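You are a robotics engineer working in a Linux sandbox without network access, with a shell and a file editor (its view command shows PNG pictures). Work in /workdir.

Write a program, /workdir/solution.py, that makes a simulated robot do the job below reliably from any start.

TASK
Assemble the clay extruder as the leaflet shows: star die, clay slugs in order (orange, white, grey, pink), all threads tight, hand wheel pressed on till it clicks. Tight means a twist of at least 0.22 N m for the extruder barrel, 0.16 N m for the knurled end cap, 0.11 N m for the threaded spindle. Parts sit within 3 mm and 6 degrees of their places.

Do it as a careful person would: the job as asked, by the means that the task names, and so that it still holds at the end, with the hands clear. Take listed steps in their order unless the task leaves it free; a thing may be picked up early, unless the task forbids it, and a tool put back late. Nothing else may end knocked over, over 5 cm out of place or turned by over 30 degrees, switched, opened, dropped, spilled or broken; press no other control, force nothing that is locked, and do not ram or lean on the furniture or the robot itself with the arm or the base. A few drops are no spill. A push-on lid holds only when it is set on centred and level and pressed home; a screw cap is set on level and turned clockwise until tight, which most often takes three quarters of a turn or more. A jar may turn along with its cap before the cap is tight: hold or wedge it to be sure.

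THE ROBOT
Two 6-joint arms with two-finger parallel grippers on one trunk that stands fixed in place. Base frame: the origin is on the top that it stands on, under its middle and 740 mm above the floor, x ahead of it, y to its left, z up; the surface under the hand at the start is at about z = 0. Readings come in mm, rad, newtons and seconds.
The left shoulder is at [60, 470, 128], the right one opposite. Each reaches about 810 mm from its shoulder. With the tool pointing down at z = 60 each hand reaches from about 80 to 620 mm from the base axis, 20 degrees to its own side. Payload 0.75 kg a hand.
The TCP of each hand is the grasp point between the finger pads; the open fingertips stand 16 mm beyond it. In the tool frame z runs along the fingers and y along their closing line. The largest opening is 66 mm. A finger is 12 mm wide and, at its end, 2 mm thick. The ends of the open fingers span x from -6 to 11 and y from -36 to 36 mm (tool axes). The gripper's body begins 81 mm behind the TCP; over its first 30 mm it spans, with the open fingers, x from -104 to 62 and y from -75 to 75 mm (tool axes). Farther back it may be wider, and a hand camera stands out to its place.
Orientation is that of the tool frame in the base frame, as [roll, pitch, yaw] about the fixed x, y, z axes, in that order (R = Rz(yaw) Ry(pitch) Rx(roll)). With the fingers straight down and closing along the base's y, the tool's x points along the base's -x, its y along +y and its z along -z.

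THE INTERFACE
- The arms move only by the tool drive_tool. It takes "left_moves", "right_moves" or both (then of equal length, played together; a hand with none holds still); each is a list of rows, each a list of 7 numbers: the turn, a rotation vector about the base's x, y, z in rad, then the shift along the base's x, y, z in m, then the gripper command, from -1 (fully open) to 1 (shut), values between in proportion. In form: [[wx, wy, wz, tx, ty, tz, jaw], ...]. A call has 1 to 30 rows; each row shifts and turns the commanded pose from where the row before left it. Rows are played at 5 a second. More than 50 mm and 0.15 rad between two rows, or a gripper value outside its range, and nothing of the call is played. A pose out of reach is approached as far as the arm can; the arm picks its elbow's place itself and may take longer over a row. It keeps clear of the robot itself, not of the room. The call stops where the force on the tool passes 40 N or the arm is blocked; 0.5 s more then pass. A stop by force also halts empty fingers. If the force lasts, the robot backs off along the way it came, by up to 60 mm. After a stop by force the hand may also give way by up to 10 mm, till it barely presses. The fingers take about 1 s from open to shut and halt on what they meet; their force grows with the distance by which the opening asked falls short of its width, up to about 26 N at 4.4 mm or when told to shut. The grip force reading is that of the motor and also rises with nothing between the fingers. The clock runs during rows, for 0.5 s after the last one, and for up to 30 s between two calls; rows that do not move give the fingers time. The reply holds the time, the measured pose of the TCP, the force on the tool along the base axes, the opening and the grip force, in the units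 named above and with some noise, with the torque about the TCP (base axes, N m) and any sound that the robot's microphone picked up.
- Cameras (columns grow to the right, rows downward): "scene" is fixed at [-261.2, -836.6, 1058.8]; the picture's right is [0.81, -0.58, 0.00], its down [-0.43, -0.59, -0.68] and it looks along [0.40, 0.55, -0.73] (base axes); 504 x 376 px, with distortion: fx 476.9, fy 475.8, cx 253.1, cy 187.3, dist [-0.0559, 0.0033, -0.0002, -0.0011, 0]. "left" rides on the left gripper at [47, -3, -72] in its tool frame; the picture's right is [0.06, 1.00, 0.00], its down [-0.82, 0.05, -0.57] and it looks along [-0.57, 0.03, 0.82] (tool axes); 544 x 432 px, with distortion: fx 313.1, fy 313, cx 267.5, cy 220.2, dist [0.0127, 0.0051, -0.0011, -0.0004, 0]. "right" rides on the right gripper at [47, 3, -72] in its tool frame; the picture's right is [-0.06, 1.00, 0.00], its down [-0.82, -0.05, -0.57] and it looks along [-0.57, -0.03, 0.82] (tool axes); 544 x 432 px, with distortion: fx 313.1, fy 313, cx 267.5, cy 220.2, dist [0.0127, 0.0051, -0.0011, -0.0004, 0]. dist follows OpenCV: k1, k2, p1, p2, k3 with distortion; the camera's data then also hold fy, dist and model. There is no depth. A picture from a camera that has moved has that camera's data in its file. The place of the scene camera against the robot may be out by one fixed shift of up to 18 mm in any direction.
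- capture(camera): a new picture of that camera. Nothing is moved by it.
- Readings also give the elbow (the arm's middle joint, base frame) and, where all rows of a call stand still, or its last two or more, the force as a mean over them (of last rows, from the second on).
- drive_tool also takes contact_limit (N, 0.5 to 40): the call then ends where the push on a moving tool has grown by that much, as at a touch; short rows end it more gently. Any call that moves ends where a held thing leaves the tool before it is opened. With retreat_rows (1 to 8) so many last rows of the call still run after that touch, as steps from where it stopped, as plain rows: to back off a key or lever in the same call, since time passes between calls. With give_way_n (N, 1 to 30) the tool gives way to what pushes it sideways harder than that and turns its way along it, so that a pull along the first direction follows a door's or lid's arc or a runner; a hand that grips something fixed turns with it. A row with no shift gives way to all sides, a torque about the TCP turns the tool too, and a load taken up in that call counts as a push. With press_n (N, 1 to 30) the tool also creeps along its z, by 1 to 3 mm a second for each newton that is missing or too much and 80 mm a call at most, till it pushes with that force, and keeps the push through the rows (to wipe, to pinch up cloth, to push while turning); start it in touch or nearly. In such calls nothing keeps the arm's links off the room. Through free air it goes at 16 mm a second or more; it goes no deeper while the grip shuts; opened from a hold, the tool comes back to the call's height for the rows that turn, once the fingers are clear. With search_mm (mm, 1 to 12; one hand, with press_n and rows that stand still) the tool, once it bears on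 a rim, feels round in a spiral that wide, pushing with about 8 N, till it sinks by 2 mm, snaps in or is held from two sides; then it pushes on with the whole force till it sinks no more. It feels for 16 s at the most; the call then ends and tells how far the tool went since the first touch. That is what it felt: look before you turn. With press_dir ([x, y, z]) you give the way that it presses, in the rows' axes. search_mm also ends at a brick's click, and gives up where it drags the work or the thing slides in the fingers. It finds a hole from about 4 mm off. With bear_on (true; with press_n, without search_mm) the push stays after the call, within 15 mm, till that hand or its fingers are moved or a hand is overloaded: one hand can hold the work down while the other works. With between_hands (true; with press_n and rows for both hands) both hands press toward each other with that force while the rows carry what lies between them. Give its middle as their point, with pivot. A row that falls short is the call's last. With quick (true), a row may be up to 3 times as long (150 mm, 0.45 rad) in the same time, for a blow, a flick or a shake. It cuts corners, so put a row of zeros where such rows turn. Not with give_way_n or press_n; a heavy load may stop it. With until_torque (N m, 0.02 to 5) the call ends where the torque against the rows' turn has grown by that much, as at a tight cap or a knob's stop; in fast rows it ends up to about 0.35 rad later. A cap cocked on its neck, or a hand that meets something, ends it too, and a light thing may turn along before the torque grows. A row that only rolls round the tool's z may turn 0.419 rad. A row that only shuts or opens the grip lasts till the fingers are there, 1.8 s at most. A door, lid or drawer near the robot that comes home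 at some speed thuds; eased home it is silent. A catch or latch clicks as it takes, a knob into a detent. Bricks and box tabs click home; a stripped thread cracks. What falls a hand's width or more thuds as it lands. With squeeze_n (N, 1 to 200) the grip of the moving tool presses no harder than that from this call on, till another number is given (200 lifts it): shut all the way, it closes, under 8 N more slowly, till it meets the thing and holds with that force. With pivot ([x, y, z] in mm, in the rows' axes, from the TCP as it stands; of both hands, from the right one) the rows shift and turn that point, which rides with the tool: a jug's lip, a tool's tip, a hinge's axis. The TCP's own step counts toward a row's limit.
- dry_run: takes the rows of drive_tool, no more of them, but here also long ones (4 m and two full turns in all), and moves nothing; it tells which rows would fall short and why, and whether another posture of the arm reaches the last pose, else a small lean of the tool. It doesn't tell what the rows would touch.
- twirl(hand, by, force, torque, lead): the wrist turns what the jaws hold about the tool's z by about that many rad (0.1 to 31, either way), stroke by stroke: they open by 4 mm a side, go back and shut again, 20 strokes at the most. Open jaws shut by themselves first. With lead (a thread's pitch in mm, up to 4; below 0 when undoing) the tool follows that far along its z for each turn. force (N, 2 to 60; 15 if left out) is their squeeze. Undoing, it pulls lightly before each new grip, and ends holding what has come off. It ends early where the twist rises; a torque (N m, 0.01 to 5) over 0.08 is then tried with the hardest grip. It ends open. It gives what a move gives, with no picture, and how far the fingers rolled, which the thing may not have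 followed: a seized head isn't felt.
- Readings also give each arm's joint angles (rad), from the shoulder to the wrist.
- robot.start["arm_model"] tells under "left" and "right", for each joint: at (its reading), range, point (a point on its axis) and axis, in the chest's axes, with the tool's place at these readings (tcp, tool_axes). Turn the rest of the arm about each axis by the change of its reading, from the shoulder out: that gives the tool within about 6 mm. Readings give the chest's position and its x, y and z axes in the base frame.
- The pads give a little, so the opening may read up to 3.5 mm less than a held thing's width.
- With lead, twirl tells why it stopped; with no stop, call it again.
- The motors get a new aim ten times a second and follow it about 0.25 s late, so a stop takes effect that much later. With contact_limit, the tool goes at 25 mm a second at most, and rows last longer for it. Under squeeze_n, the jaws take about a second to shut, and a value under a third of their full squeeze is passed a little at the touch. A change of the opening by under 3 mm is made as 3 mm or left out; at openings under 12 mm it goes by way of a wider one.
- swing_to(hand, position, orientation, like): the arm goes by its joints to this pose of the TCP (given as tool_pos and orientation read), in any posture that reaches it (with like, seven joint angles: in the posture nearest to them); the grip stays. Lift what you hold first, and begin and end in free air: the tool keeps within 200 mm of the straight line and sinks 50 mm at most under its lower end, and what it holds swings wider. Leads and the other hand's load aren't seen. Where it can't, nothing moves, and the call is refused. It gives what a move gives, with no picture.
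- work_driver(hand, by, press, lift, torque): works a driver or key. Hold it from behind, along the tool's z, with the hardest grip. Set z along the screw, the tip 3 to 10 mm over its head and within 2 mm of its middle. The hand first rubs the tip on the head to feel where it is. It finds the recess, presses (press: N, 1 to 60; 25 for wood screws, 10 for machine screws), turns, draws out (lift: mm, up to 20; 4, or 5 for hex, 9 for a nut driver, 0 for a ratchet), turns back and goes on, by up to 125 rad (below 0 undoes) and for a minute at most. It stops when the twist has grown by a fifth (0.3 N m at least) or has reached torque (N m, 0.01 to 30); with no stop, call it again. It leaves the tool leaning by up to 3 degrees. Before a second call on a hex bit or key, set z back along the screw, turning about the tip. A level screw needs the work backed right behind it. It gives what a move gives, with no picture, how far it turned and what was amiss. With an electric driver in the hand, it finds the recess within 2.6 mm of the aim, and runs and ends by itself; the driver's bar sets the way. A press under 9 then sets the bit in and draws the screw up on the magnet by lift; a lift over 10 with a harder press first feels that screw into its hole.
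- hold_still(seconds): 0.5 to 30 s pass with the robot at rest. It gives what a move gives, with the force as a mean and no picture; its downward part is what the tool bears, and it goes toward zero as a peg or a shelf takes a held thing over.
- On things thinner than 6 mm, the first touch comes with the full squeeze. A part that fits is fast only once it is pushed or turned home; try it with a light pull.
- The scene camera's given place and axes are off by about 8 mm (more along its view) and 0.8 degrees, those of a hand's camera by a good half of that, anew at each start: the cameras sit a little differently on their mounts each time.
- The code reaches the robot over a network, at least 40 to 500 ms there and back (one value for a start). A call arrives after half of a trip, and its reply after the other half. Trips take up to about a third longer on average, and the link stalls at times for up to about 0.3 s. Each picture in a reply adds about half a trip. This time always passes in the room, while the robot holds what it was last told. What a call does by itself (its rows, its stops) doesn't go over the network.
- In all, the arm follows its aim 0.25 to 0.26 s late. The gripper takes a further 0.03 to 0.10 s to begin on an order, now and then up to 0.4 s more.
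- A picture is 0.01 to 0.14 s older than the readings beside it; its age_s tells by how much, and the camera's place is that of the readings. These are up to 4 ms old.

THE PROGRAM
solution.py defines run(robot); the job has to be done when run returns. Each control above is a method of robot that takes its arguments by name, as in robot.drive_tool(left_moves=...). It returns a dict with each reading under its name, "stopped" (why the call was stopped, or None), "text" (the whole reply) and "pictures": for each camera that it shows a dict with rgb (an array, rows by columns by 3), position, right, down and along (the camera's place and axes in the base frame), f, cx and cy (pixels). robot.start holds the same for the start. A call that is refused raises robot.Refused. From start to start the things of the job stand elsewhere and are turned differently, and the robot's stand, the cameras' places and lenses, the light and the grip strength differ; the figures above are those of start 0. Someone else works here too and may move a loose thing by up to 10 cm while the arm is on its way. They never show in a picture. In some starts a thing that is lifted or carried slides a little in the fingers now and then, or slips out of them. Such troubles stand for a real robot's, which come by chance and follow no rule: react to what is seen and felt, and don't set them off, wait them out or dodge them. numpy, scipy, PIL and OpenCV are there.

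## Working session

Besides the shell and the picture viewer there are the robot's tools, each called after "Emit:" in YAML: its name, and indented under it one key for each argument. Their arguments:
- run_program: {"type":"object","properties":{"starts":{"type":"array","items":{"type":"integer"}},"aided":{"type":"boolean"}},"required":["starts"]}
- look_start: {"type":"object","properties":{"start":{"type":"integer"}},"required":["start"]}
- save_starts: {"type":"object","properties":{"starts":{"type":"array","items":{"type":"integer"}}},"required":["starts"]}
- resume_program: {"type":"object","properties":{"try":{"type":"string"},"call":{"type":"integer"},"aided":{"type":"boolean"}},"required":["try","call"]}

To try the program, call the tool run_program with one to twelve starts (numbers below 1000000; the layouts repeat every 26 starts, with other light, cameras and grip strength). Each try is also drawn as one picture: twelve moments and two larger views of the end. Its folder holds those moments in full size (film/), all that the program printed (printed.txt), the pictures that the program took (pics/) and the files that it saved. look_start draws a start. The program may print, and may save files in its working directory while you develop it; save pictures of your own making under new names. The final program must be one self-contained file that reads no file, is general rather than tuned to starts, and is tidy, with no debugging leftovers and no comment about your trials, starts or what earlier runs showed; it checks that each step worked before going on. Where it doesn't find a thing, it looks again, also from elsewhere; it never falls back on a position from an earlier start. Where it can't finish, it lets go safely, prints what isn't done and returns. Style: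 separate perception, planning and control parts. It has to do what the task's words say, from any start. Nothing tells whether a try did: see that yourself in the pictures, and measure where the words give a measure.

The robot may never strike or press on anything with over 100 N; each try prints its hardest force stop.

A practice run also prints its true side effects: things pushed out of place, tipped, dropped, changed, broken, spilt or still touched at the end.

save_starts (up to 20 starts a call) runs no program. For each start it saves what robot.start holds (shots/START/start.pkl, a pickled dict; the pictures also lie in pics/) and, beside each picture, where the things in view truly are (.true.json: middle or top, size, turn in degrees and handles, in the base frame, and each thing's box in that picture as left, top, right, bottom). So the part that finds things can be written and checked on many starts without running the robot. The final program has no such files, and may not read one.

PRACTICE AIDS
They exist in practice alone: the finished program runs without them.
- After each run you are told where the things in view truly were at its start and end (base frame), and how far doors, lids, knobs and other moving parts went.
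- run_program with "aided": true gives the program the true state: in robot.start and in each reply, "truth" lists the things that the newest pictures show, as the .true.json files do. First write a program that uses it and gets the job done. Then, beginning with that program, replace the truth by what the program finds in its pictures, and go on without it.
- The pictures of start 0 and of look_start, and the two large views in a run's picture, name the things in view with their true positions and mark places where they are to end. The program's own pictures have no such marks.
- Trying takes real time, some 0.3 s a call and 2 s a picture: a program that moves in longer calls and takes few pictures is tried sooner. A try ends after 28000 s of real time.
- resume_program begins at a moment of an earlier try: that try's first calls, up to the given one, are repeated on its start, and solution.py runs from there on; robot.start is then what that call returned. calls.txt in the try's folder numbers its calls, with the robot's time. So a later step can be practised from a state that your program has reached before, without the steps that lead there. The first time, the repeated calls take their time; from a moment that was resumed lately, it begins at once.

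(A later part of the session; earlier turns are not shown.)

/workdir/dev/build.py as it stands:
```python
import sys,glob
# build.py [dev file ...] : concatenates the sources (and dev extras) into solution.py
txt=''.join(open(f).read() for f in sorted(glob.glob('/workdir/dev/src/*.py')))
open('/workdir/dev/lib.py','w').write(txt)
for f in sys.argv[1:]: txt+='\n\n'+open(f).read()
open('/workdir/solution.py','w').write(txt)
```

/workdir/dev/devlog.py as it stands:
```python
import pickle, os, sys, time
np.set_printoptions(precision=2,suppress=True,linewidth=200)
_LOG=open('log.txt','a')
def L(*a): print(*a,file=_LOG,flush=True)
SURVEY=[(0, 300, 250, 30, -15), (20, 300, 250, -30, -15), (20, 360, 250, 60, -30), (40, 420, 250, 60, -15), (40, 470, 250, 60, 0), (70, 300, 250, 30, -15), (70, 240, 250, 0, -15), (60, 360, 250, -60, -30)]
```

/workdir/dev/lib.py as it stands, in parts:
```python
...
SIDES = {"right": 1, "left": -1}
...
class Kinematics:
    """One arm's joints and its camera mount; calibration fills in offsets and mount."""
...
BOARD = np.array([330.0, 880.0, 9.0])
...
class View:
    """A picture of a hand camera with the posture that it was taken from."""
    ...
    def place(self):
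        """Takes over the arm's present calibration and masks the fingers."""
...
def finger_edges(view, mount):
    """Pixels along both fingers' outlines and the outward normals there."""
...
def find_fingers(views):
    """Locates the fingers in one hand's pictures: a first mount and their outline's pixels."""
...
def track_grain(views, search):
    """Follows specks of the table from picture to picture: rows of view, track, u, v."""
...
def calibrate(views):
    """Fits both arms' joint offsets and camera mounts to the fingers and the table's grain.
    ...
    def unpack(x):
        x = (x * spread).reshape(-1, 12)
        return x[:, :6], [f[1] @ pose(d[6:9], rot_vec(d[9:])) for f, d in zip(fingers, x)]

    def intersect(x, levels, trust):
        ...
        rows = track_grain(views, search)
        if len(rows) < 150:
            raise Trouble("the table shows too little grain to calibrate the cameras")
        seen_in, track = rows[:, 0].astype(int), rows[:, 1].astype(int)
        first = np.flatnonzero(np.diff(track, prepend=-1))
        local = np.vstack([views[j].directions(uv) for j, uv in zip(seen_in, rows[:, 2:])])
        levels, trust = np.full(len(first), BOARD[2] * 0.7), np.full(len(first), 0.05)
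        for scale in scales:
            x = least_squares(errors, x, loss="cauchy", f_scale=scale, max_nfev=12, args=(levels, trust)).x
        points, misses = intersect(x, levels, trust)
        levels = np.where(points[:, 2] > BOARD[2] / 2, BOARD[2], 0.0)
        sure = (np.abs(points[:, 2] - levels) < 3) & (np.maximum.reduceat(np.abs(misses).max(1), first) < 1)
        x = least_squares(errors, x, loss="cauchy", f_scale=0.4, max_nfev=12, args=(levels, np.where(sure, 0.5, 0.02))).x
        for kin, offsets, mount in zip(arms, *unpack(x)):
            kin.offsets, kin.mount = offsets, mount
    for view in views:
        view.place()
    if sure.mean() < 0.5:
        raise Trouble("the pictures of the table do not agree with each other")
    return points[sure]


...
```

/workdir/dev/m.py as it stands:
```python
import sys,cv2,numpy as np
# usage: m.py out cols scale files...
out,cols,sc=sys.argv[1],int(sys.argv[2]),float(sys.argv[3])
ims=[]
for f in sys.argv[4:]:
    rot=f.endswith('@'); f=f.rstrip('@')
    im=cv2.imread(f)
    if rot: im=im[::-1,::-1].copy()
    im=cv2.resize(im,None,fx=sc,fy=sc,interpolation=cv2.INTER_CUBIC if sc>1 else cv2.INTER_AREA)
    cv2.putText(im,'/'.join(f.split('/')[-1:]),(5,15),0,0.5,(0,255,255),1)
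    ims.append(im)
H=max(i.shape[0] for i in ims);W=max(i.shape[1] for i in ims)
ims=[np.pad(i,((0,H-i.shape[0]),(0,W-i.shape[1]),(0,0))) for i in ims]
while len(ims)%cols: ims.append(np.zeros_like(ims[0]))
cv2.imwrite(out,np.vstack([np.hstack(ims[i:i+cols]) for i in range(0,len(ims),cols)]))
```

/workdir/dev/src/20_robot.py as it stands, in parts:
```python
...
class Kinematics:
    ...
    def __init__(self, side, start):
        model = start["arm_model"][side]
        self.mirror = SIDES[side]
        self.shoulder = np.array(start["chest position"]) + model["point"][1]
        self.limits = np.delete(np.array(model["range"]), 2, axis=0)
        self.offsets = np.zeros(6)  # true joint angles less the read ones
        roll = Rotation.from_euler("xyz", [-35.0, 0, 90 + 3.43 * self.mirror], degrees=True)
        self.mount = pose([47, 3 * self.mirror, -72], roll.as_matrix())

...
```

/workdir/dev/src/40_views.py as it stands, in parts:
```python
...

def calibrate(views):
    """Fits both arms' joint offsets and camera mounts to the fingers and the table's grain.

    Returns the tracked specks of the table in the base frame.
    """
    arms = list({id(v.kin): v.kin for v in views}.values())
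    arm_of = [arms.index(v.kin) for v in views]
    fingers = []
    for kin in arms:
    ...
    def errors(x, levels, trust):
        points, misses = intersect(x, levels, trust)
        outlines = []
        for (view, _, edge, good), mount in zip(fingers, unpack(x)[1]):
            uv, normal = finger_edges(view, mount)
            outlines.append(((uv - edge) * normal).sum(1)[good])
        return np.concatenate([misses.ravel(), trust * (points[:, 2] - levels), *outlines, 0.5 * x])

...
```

View /workdir/out/a.png

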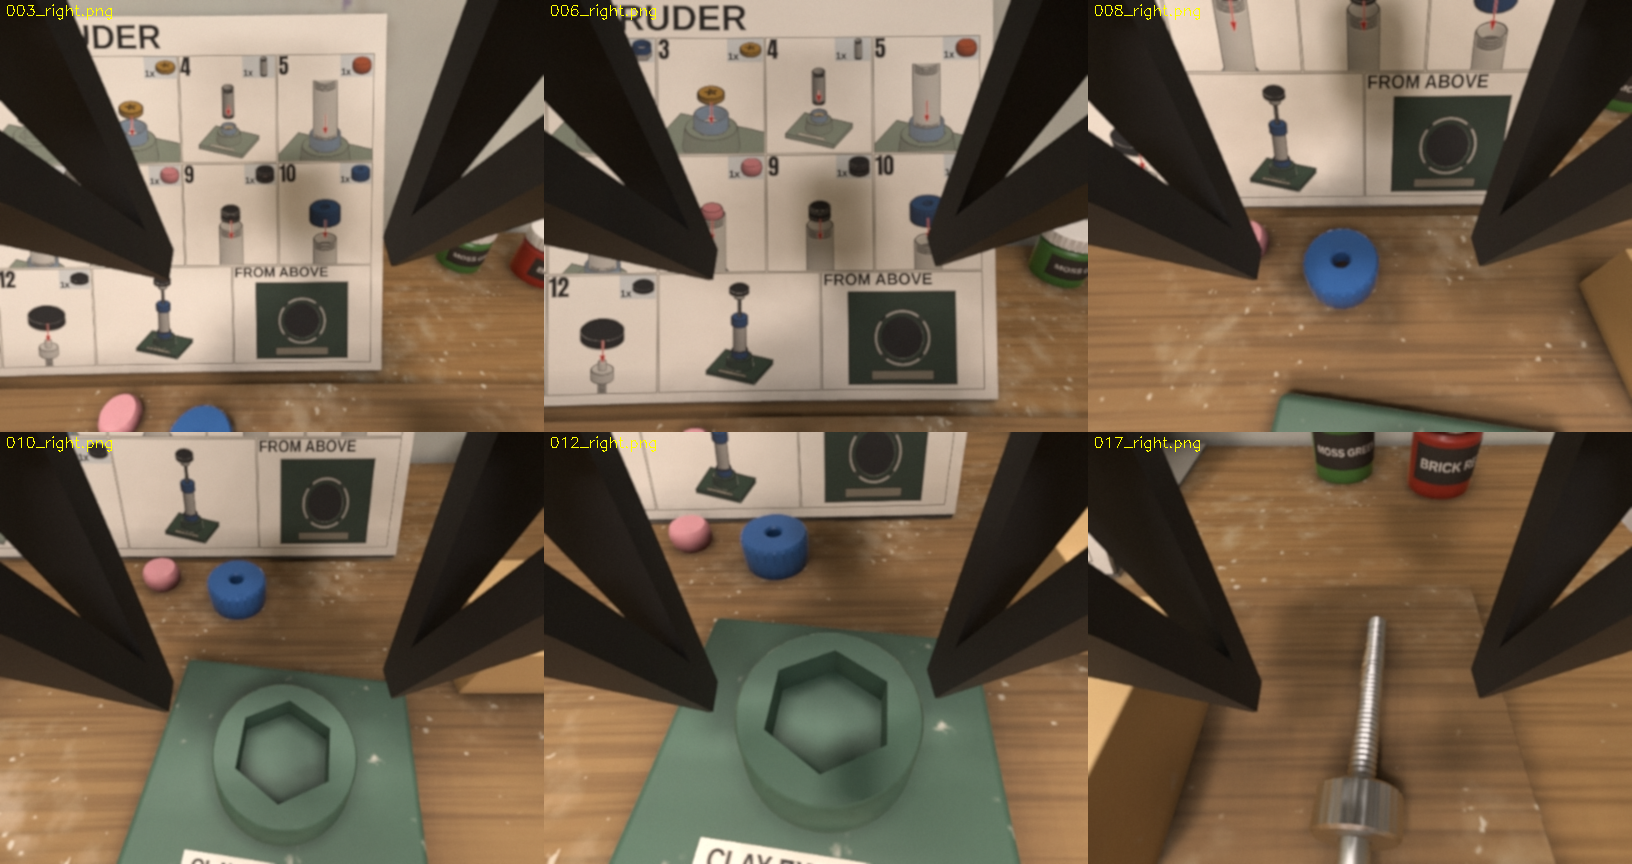

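View /workdir/out/b.png

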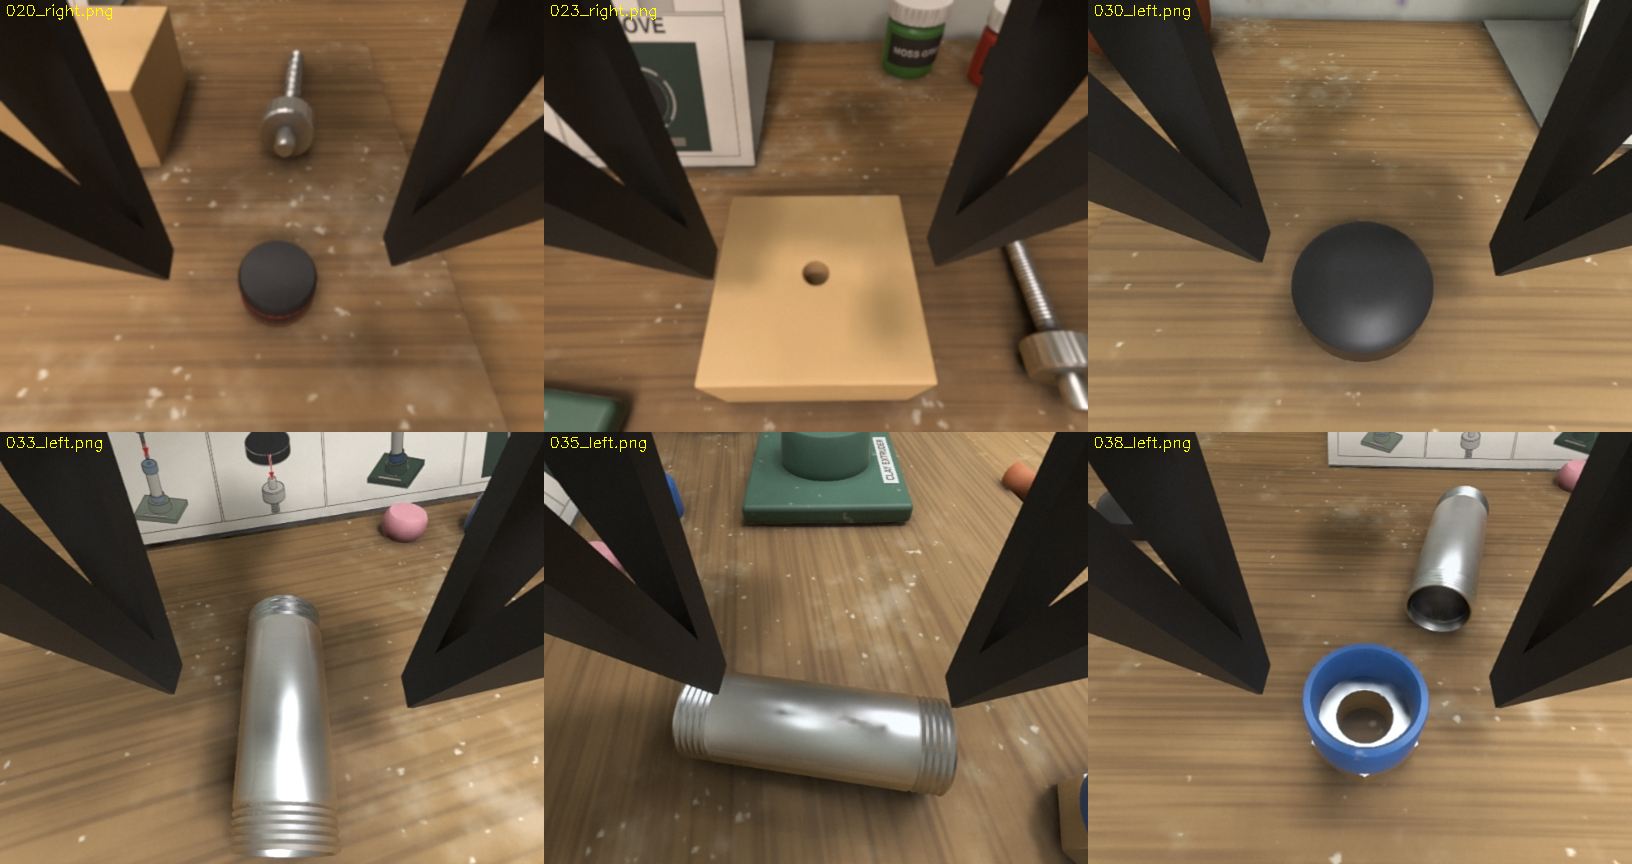

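```bash
cd /workdir; python3 dev/build.py dev/devlog.py dev/e1.py; cat > dev/tc.py <<'E'
import sys,pickle,time; sys.path.insert(0,'/workdir/dev')
from lib import *
np.set_printoptions(precision=2,suppress=True,linewidth=200)
def load(run):
    start,out=pickle.load(open(f'/workdir/runs/{run}/survey.pkl','rb'))
    kins={s:Kinematics(s,start) for s in SIDES}
    views=[View(p,kins[s],q,o) for s,p,q,o,t in out]
    truth={}
    for s,p,q,o,t in out:
        if t:
            for th in (t if isinstance(t,list) else t['things']): truth[th['name']]=th
    return start,kins,views,truth
if __name__=='__main__':
  for run in sys.argv[1:]:
    start,kins,views,truth=load(run)
    t0=time.time(); pts=calibrate(views); print(run,time.time()-t0,len(pts), len(truth))
    for s,k in kins.items(): print(s,np.degrees(k.offsets),k.mount[:3,3])
    z=pts[:,2]; print(np.histogram(z,bins=np.arange(-4,14,1))[0])
E
python3 dev/tc.py 008_start0 008_start2 008_start5
```

```text
008_start0 7.569665431976318 590 19
right [ 0.11 -0.24  0.38 -1.01 -1.58 -1.89] [ 45.96   3.26 -70.93]
left [ 0.44 -0.32  0.47 -0.77 -2.56 -2.8 ] [ 46.62   0.5  -66.06]
[  0   0   5  48  70  14   9   0   0   0   5  20 143 265   5   6   0]
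008_start2 8.002949237823486 518 19
right [ 0.28 -0.25  0.09  1.15 -1.46 -1.98] [ 45.71   4.8  -67.53]
left [-0.2   0.01 -0.02 -1.21  0.99 -1.14] [ 47.4   -1.89 -70.82]
[  0   0   1   6  78  50  32   0   0   0   1  12  21  96 186  35   0]Traceback (most recent call last):
  File "/workdir/dev/tc.py", line 16, in <module>
    t0=time.time(); pts=calibrate(views); print(run,time.time()-t0,len(pts), len(truth))
                        ~~~~~~~~~^^^^^^^
  File "/workdir/dev/lib.py", line 385, in calibrate
    raise Trouble("the pictures of the table do not agree with each other")
lib.Trouble: the pictures of the table do not agree with each other
```

```bash
cd /workdir; P=runs/008_start5/pics; python3 dev/m.py out/a.png 4 0.75 $(ls $P/*.png | grep -v 000_ | sed 's/$/@/')
```

```text
(no output)
```

View /workdir/out/a.png

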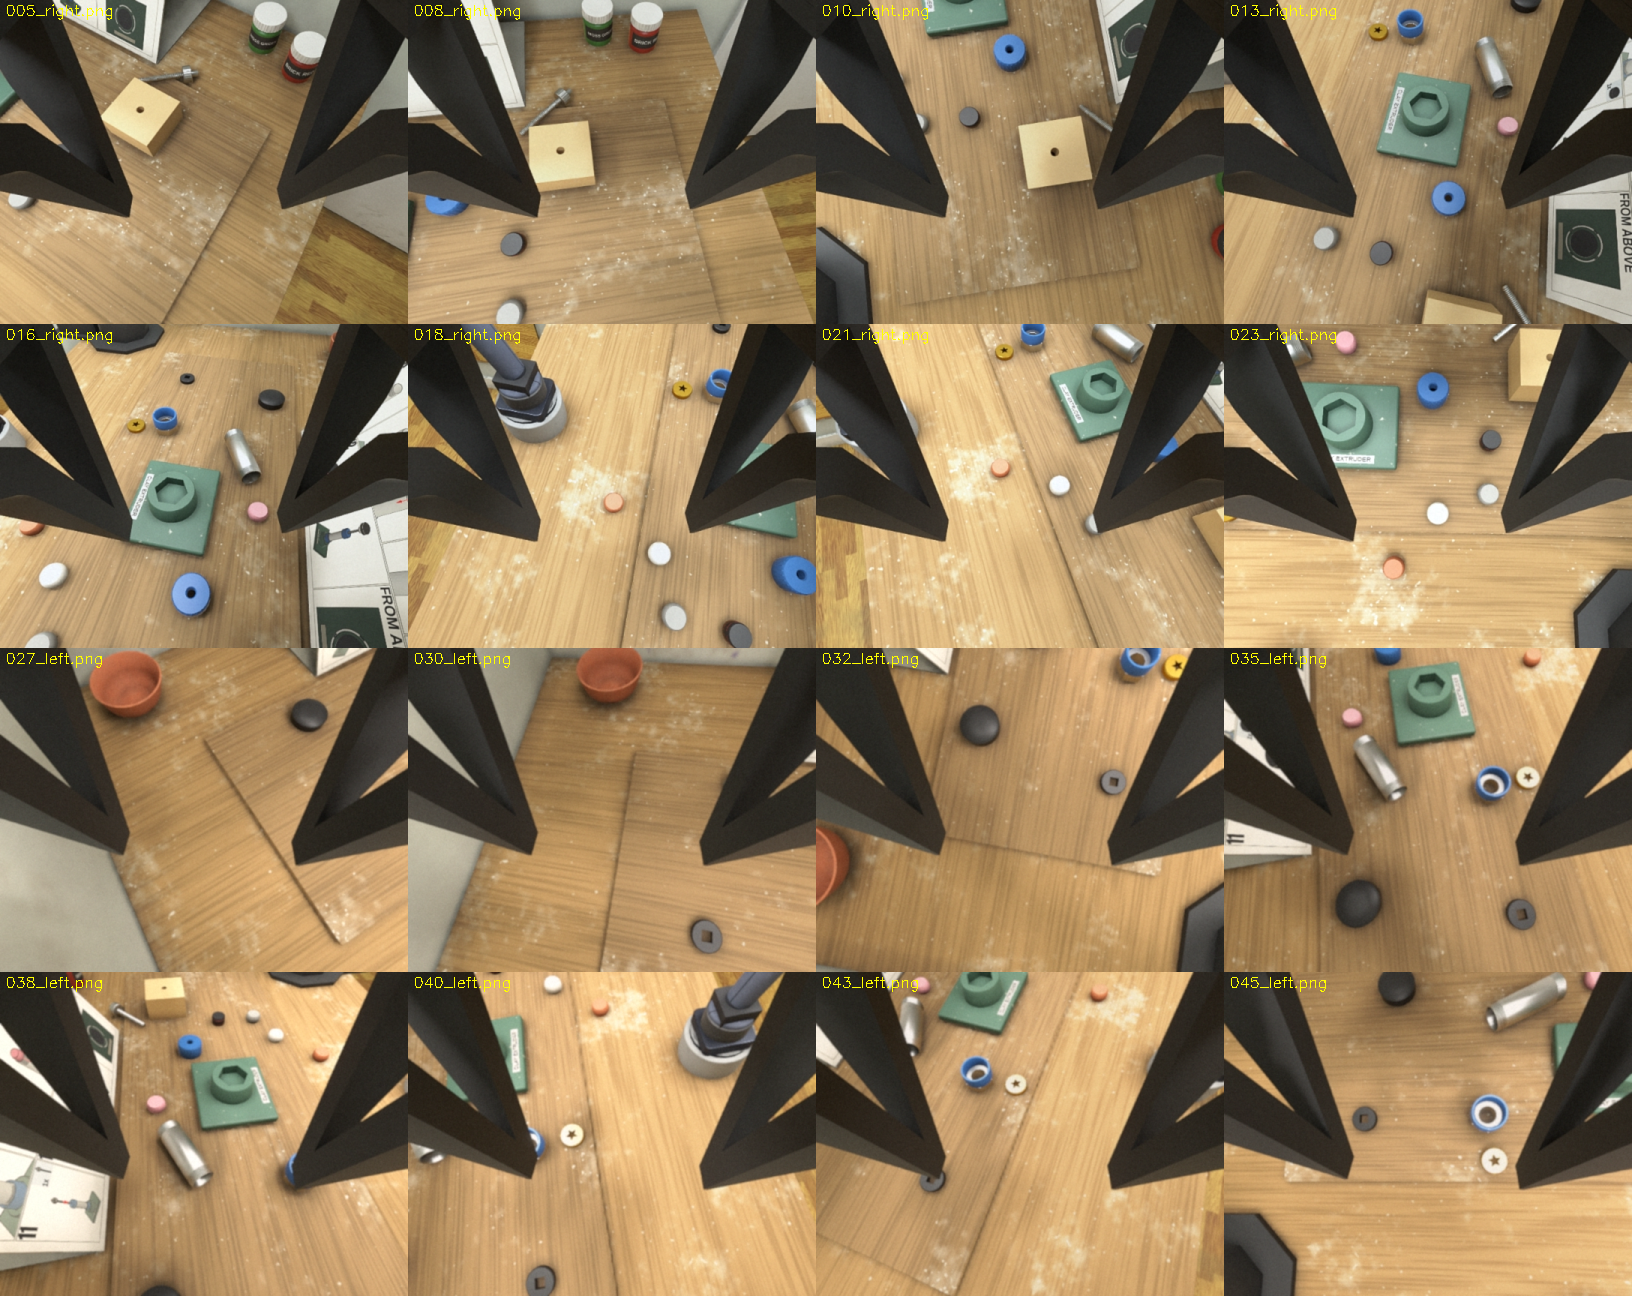

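```bash
cd /workdir; cat > dev/tc2.py <<'E'
import sys; sys.path.insert(0,'/workdir/dev')
from tc import *
import lib
run=sys.argv[1]
start,kins,views,truth=load(run)
ims=[]
for s,kin in kins.items():
    own=[v for v in views if v.kin is kin]
    m,edge,good=find_fingers(own); print(s,m[:3,3],good.mean())
    im=cv2.resize(np.median([v.rgb for v in own],0).astype(np.uint8)[...,::-1],None,fx=1.5,fy=1.5,interpolation=cv2.INTER_CUBIC)
    uv,n=finger_edges(own[0],m)
    for p,q,g,nn in zip(uv,edge,good,n):
        cv2.line(im,tuple(((p+.5)*1.5).astype(int)),tuple(((p+.5+5*nn)*1.5).astype(int)),(0,255,0),1)
        cv2.circle(im,tuple(((q+.5)*1.5).astype(int)),1,(0,0,255) if g else (255,0,0),-1)
    ims.append(im); kin.mount=m
cv2.imwrite('out/a.png',np.hstack(ims))
for v in views: v.place()
rows=track_grain(views,45); print(len(rows),np.bincount(rows[:,0].astype(int)))
E
python3 dev/tc2.py 008_start5
```

```text
right [ 47.69   2.44 -80.09] 1.0
left [ 43.61  -2.1  -69.53] 0.9891304347826086
1824 [108 118 121 130 116  94 110 115  82 105 123 131 111 117 104 139]
```

View /workdir/out/a.png

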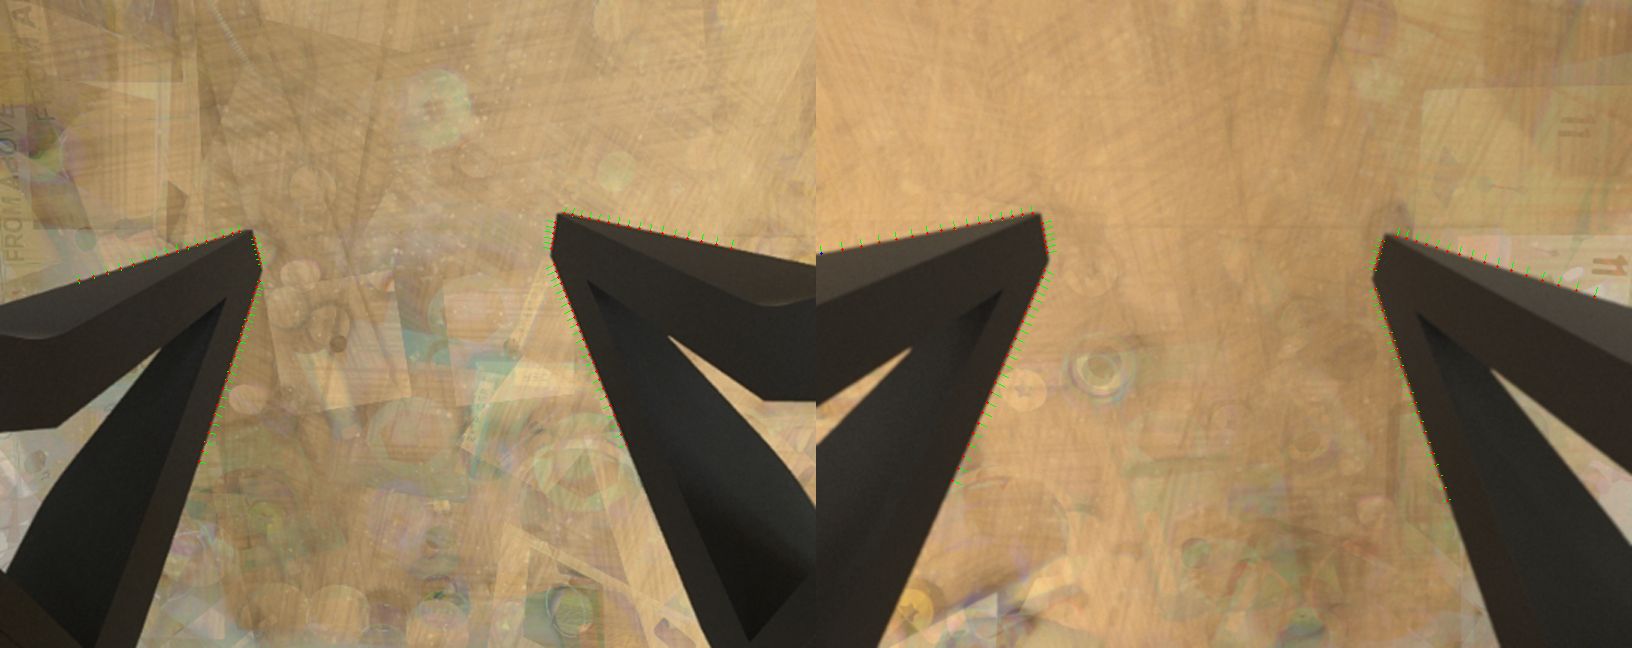

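```bash
cd /workdir; python3 - <<'E'
import re
s=open('dev/lib.py').read()
s=s.replace("""args=(levels, trust)).x
""","""args=(levels, trust)).x; P,M=intersect(x,levels,trust); print(search,scale,np.round(x,1),np.percentile(np.linalg.norm(M,axis=1),[25,50,75,90]),np.percentile(P[:,2],[10,25,50,75,90]))
""").replace("        for kin, offsets, mount in zip(arms, *unpack(x)):","        print('sure',sure.mean(),np.round(x,1))\n        for kin, offsets, mount in zip(arms, *unpack(x)):")
open('/tmp/lib.py','w').write(s)
E
cd /tmp; sed "s#sys.path.insert(0,'/workdir/dev')#sys.path.insert(0,'/tmp')#" /workdir/dev/tc.py > /tmp/tc.py; python3 /tmp/tc.py 008_start0 008_start5 2>&1 | tail -30
```

```text
45 8 [ 0.4 -0.8  1.5 -0.3 -0.5 -0.6 -0.1  0.3 -0.3  1.5  0.6  0.6  1.4 -0.9  1.5 -0.3 -0.8 -0.9 -0.1 -0.1  0.  -0.5  1.1  0.2] [0.11 0.18 0.26 0.36] [-0.14  6.33  8.53  9.03 10.02]
45 2 [ 0.5 -0.9  1.4 -0.3 -0.5 -0.6 -0.1  0.3 -0.3  1.5  0.6  0.6  1.5 -1.1  1.6 -0.3 -0.9 -0.9 -0.1 -0.1  0.  -0.5  1.1  0.2] [0.11 0.17 0.25 0.35] [ 0.05  6.48  8.75  9.24 10.5 ]
45 0.6 [ 0.5 -1.   1.4 -0.3 -0.5 -0.6 -0.1  0.3 -0.3  1.5  0.7  0.6  1.5 -1.2  1.6 -0.3 -0.9 -0.9 -0.1 -0.1  0.  -0.5  1.1  0.2] [0.1  0.17 0.25 0.34] [ 0.3   6.8   9.01  9.52 10.96]
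sure 0.8943894389438944 [ 0.4 -0.8  1.2 -0.3 -0.5 -0.6 -0.1  0.3 -0.3  1.5  0.6  0.6  1.5 -1.1  1.6 -0.3 -0.9 -0.9 -0.1 -0.1  0.  -0.4  1.1  0.2]
12 0.4 [ 0.4 -0.9  1.4 -0.3 -0.5 -0.6 -0.1  0.3 -0.3  1.5  0.7  0.6  1.5 -1.2  1.7 -0.3 -0.9 -0.9 -0.1 -0.1  0.  -0.5  1.1  0.2] [0.1  0.16 0.24 0.34] [0.31 6.67 8.99 9.45 9.85]
sure 0.9076923076923077 [ 0.4 -0.8  1.3 -0.3 -0.5 -0.6 -0.1  0.3 -0.3  1.5  0.7  0.6  1.5 -1.1  1.6 -0.3 -0.9 -0.9 -0.1 -0.1  0.  -0.4  1.1  0.2]
008_start0 8.067915201187134 590 19
right [ 0.11 -0.24  0.38 -1.01 -1.58 -1.89] [ 45.96   3.26 -70.93]
left [ 0.44 -0.32  0.47 -0.77 -2.56 -2.8 ] [ 46.62   0.5  -66.06]
[  0   0   5  48  70  14   9   0   0   0   5  20 143 265   5   6   0]
45 8 [ 2.9 -1.  -0.9 -0.5  0.  -1.4  0.  -0.  -0.1 -0.7 -0.3 -0.7  2.7 -0.4 -0.2 -1.   0.4 -0.7  0.1 -0.1  0.  -0.9 -0.2 -0.2] [0.12 0.21 0.33 0.47] [ 0.93  7.1  10.78 11.57 13.07]
45 2 [ 2.9 -1.3 -0.8 -0.5  0.  -1.4  0.  -0.  -0.1 -0.7 -0.3 -0.7  2.7 -0.6 -0.3 -1.   0.4 -0.8  0.1 -0.1  0.  -0.9 -0.2 -0.2] [0.12 0.21 0.31 0.46] [ 1.43  7.54 11.17 12.04 13.59]
45 0.6 [ 2.9 -1.5 -0.7 -0.5 -0.  -1.4  0.  -0.  -0.1 -0.7 -0.4 -0.7  2.7 -0.7 -0.2 -1.   0.4 -0.8  0.1 -0.1  0.  -0.9 -0.2 -0.2] [0.11 0.2  0.3  0.46] [ 1.75  7.77 11.4  12.35 13.81]
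sure 0.5950266429840142 [ 3.  -0.5 -0.8 -0.5 -0.  -1.4  0.  -0.  -0.1 -0.7 -0.3 -0.7  2.6  0.3 -0.3 -1.   0.4 -0.8  0.1 -0.1  0.  -1.  -0.2 -0.2]
12 0.4 [ 2.9 -1.9 -0.5 -0.5  0.  -1.4  0.  -0.  -0.1 -0.8 -0.3 -0.7  2.8 -1.2 -0.3 -1.   0.4 -0.8  0.1 -0.1  0.  -0.9 -0.2 -0.2] [0.12 0.2  0.29 0.42] [ 2.52  6.95 12.05 13.22 14.4 ]
sure 0.3807266982622433 [ 2.9 -0.9 -0.6 -0.5 -0.  -1.4  0.  -0.  -0.1 -0.8 -0.4 -0.7  2.8 -0.1 -0.4 -1.   0.4 -0.8  0.1 -0.1  0.  -0.9 -0.1 -0.2]
Traceback (most recent call last):
  File "/tmp/tc.py", line 16, in <module>
    t0=time.time(); pts=calibrate(views); print(run,time.time()-t0,len(pts), len(truth))
                        ~~~~~~~~~^^^^^^^
  File "/tmp/lib.py", line 386, in calibrate
    raise Trouble("the pictures of the table do not agree with each other")
lib.Trouble: the pictures of the table do not agree with each other
```

```bash
cd /workdir; cat dev/ba2.py; cat dev/kin.py | head -60; python3 - <<'E'
import pickle
for r in (0,2,5):
    s,o=pickle.load(open(f'/workdir/runs/008_start{r}/survey.pkl','rb'))
    print(s['chest position'],s['arm_model']['right']['point'],s['arm_model']['left']['point'])
E
```

```text
import sys; sys.path.insert(0,'dev')
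from fit import *
import scipy.sparse as sp, scipy.sparse.linalg as sl
run=sys.argv[1]; st,V=prep(run)
obs,pts=pickle.load(open(f'out/tracks_{run}.pkl','rb'))
e=pickle.load(open(f'out/ba_{run}.pkl','rb'))[4]; obs=obs[e<0.5]
obs[:,2:]+=0.5/313
ci=obs[:,0].astype(int); pi=obs[:,1].astype(int); n=len(V); N=len(obs)
def E(v): 
    T=np.eye(4); T[:3,:3]=Rot.from_rotvec(np.radians(v[3:])).as_matrix(); T[:3,3]=v[:3]; return T
def TT(R,p=(0,0,0)):
    T=np.eye(4); T[:3,:3]=R; T[:3,3]=p; return T
for v in V:
    h=v['h']; c=v['c']; Rt=Rc(c)@MOUNT[h][1].T
    v['qc']=v['k'].ik(c['position']-Rt@MOUNT[h][0],Rt,v['q'])
NP=80
def cam(v,x,src):
    q=v[src]+np.radians(x[:6]+x[12:18]*v['g']+x[18:24]*v['dir']+x[24:30]*np.tanh(v['g']/.05)+x[66:72]*v['q']); m=v['k'].m; g=x[30:66].reshape(6,6)
    T=TT(np.eye(3),v['k'].sh)@E(g[0])@TT(rz(m*q[0]))@E(g[1])@TT(ry(q[1]))@TT(np.eye(3),[60,0,300])@E(g[2])@TT(ry(q[2]))@TT(np.eye(3),[0,0,300])@E(g[3])@TT(rz(m*q[3]))@E(g[4])@TT(ry(q[4]))@E(g[5])@TT(rz(m*q[5]))@TT(np.eye(3),[0,0,200])
    T=T@TT(np.eye(3),MOUNT[v['h']][0])@E(x[6:12])@TT(MOUNT[v['h']][1])
    return T
def solve(active,src):
    x=np.zeros((2,NP)); X=pts.copy()
    def f(x,X):
        T=np.array([cam(v,x[int(v['h']=='left')],src) for v in V]); Y=np.einsum('ni,nij->nj',X[pi]-T[ci,:3,3],T[ci,:3,:3])
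        return (Y[:,:2]/Y[:,2:]-obs[:,2:])*313
    na=2*len(active)
    for sc in (30,5,2,1,1):
        r=f(x,X); w=1/np.sqrt(1+(r**2).sum(1)/sc**2); rows=[];cols=[];vals=[]
        for k,a in enumerate(active):
            d=np.zeros_like(x); d[:,a]=1e-4; J=(f(x+d,X)-r)/1e-4*w[:,None]; col=2*k+(ci>=32)
            rows+=[2*np.arange(N),2*np.arange(N)+1]; cols+=[col,col]; vals+=[J[:,0],J[:,1]]
        for k in range(2):
            d=np.zeros(3); d[k]=1e-4; J=(f(x,X+d)-r)/1e-4*w[:,None]; col=na+2*pi+k
            rows+=[2*np.arange(N),2*np.arange(N)+1]; cols+=[col,col]; vals+=[J[:,0],J[:,1]]
        J=sp.csr_matrix((np.concatenate(vals),(np.concatenate(rows),np.concatenate(cols))),shape=(2*N,na+2*len(X)))
        pr=np.r_[np.full(na,1.0),np.full(2*len(X),1e-4)]; cur=np.r_[x[:,active].T.ravel(),np.zeros(2*len(X))]
        d=-sl.spsolve((J.T@J+sp.diags(pr**2)).tocsc(),J.T@(r*w[:,None]).ravel()+pr**2*cur)
        x[:,active]+=d[:na].reshape(-1,2).T; X[:,:2]+=d[na:].reshape(-1,2)
    r=f(x,X); return x,r
base=list(range(5))+list(range(6,12))
for name,act,src in (('off',base,'q'),('off cam',base,'qc'),('flex',base+[13,14,15,16],'q'),('dir',base+list(range(18,24)),'q'),('gs',base+[27,28],'q'),('scale',base+list(range(66,72)),'q'),('geom',base+list(range(30,66)),'q')):
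    x,r=solve(act,src); print(name,'rms',r[ci<32].std(),r[ci>=32].std())
    if name=='off' : print(x[:,act])
    elif name not in('geom','off cam'): print(x[:,act[11:]])
import numpy as np
from scipy.spatial.transform import Rotation as Rot
def rx(a): c,s=np.cos(a),np.sin(a); return np.array([[1,0,0],[0,c,-s],[0,s,c]])
def ry(a): c,s=np.cos(a),np.sin(a); return np.array([[c,0,s],[0,1,0],[-s,0,c]])
def rz(a): c,s=np.cos(a),np.sin(a); return np.array([[c,-s,0],[s,c,0],[0,0,1]])
class Kin:
    def __init__(s,side,z=128.0):
        s.m=1 if side=='right' else -1
        s.sh=np.array([60,-470*s.m,z])
    def frames(s,q):
        m=s.m
        R1=rz(m*q[0]); R2=R1@ry(q[1]); el=s.sh+R2@[60,0,300]
        R3=R2@ry(q[2]); wr=el+R3@[0,0,300]; R4=R3@rz(m*q[3]); R5=R4@ry(q[4]); R6=R5@rz(m*q[5])
        tcp=wr+R6[:,2]*200
        pts=[s.sh,s.sh,el,wr,wr,wr]; ax=[m*R1[:,2],R2[:,1],R3[:,1],m*R4[:,2],R5[:,1],m*R6[:,2]]
        return tcp,R6,pts,ax
    def fk(s,q): return s.frames(q)[:2]
    def jac(s,q):
        tcp,R,pts,ax=s.frames(q)
        return np.array([np.r_[np.cross(a,tcp-p),a] for p,a in zip(pts,ax)]).T
    def ik(s,p,R,q):
        q=np.array(q,float)
        for i in range(30):
            p0,R0=s.fk(q); e=np.r_[p-p0,Rot.from_matrix(R@R0.T).as_rotvec()]
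            d=np.linalg.solve(s.jac(q),e); n=np.abs(d).max()
            q+=d*min(1,0.3/max(n,1e-9))
            if n<1e-7: break
        return q
def q6(r,h): return np.delete(np.array(r[h+'_joint angles']),2)
[-0.0, -0.0, 128.2] [[60.0, -470.0, -48.0], [60.0, -470.0, 0.0], [60.0, -470.0, 0.0], [133.6, -453.0, 296.4], [327.4, -408.3, 316.8], [424.4, -385.9, 327.0], [422.2, -386.5, 222.3]] [[60.0, 470.0, -48.0], [60.0, 470.0, 0.0], [60.0, 470.0, 0.0], [187.1, 287.5, 210.0], [296.4, 130.4, 268.1], [351.0, 51.9, 297.2], [349.5, 54.0, 192.5]]
[-0.0, 0.0, 127.8] [[60.0, -470.0, -48.0], [60.0, -470.0, 0.0], [60.0, -470.0, 0.0], [116.9, -402.6, 292.9], [242.6, -253.6, 337.3], [305.5, -179.0, 359.5], [304.2, -180.7, 254.7]] [[60.0, 470.0, -48.0], [60.0, 470.0, 0.0], [60.0, 470.0, 0.0], [156.8, 286.7, 224.9], [243.9, 122.0, 297.6], [287.4, 39.6, 334.0], [286.1, 41.7, 229.3]]
[0.2, 0.0, 128.1] [[60.0, -470.0, -48.0], [60.0, -470.0, 0.0], [60.0, -470.0, 0.0], [93.9, -430.9, 301.5], [221.0, -284.3, 349.9], [284.5, -210.9, 374.1], [283.1, -212.5, 269.3]] [[60.0, 470.0, -48.0], [60.0, 470.0, 0.0], [60.0, 470.0, 0.0], [188.4, 284.3, 206.3], [297.0, 127.2, 265.9], [351.3, 48.7, 295.7], [349.7, 50.8, 191.0]]
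```

```bash
cd /workdir; python3 - <<'E'
s=open('dev/src/40_views.py').read()
old=s[s.index("        points, misses = intersect(x, levels, trust)\n        levels = np.where"):s.index("        for kin, offsets, mount in zip(arms, *unpack(x)):")]
new='''        for _ in range(2):
            points, misses = intersect(x, levels, np.full(len(first), 0.02))
            heights = points[:, 2] - max(np.arange(-8, 8.1, 0.5), key=lambda d: off_level(points[:, 2] - d, 1.5).size)
            levels = np.where(heights > BOARD[2] / 2, BOARD[2], 0.0)
            sure = (np.abs(heights - levels) < 2.5) & (np.maximum.reduceat(np.abs(misses).max(1), first) < 1)
            trust = np.where(sure, 0.5, 0.02)
            x = least_squares(errors, x, loss="soft_l1", f_scale=0.3, max_nfev=8, args=(levels, trust)).x
'''
new=new.replace("max(np.arange(-8, 8.1, 0.5), key=lambda d: off_level(points[:, 2] - d, 1.5).size)","table_level(points[:, 2])")
s=s.replace(old,new)
s=s.replace('''def calibrate(views):''','''def table_level(heights):
    """The table's height among specks that lie on it or on the board."""
    levels = np.arange(-7, 7.1, 0.5)[:, None]
    misses = np.minimum(np.abs(heights - levels), np.abs(heights - levels - BOARD[2]))
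    return levels[np.minimum(misses, 2.5).sum(1).argmin(), 0]


def calibrate(views):''')
open('dev/src/40_views.py','w').write(s)
s=open('dev/src/20_robot.py').read()
s=s.replace('np.array(start["chest position"]) + model','np.round(start["chest position"]) + model')
open('dev/src/20_robot.py','w').write(s)
E
python3 dev/build.py dev/devlog.py dev/e1.py;python3 dev/tc.py 008_start0 008_start2 008_start5
```

```text
008_start0 7.04642915725708 580 19
right [ 0.11 -0.27  0.38 -1.01 -1.57 -1.89] [ 45.96   3.26 -70.94]
left [ 0.44 -0.35  0.47 -0.77 -2.55 -2.8 ] [ 46.62   0.5  -66.07]
[  0   2  12  48  74   4   5   0   0   0   7  17 182 225   2   2   0]
008_start2 6.88055944442749 529 19
right [ 0.28 -0.23  0.1   1.15 -1.47 -1.98] [ 45.71   4.81 -67.53]
left [-0.19  0.05 -0.02 -1.21  0.98 -1.12] [ 47.41  -1.86 -70.86]
[  0   3   9  81  52  33   3   0   0   0   7  20 114 172  30   5   0]
008_start5 7.10342812538147 563 19
right [ 0.88 -0.05 -0.3  -1.49 -0.06 -4.11] [ 48.04   2.52 -80.4 ]
left [ 0.77  0.18 -0.18 -2.92  1.19 -2.31] [ 43.99  -1.73 -69.15]
[  0   2  36  48  40  21   3   0   0   0  12  19 104 237  31  10   0]
```

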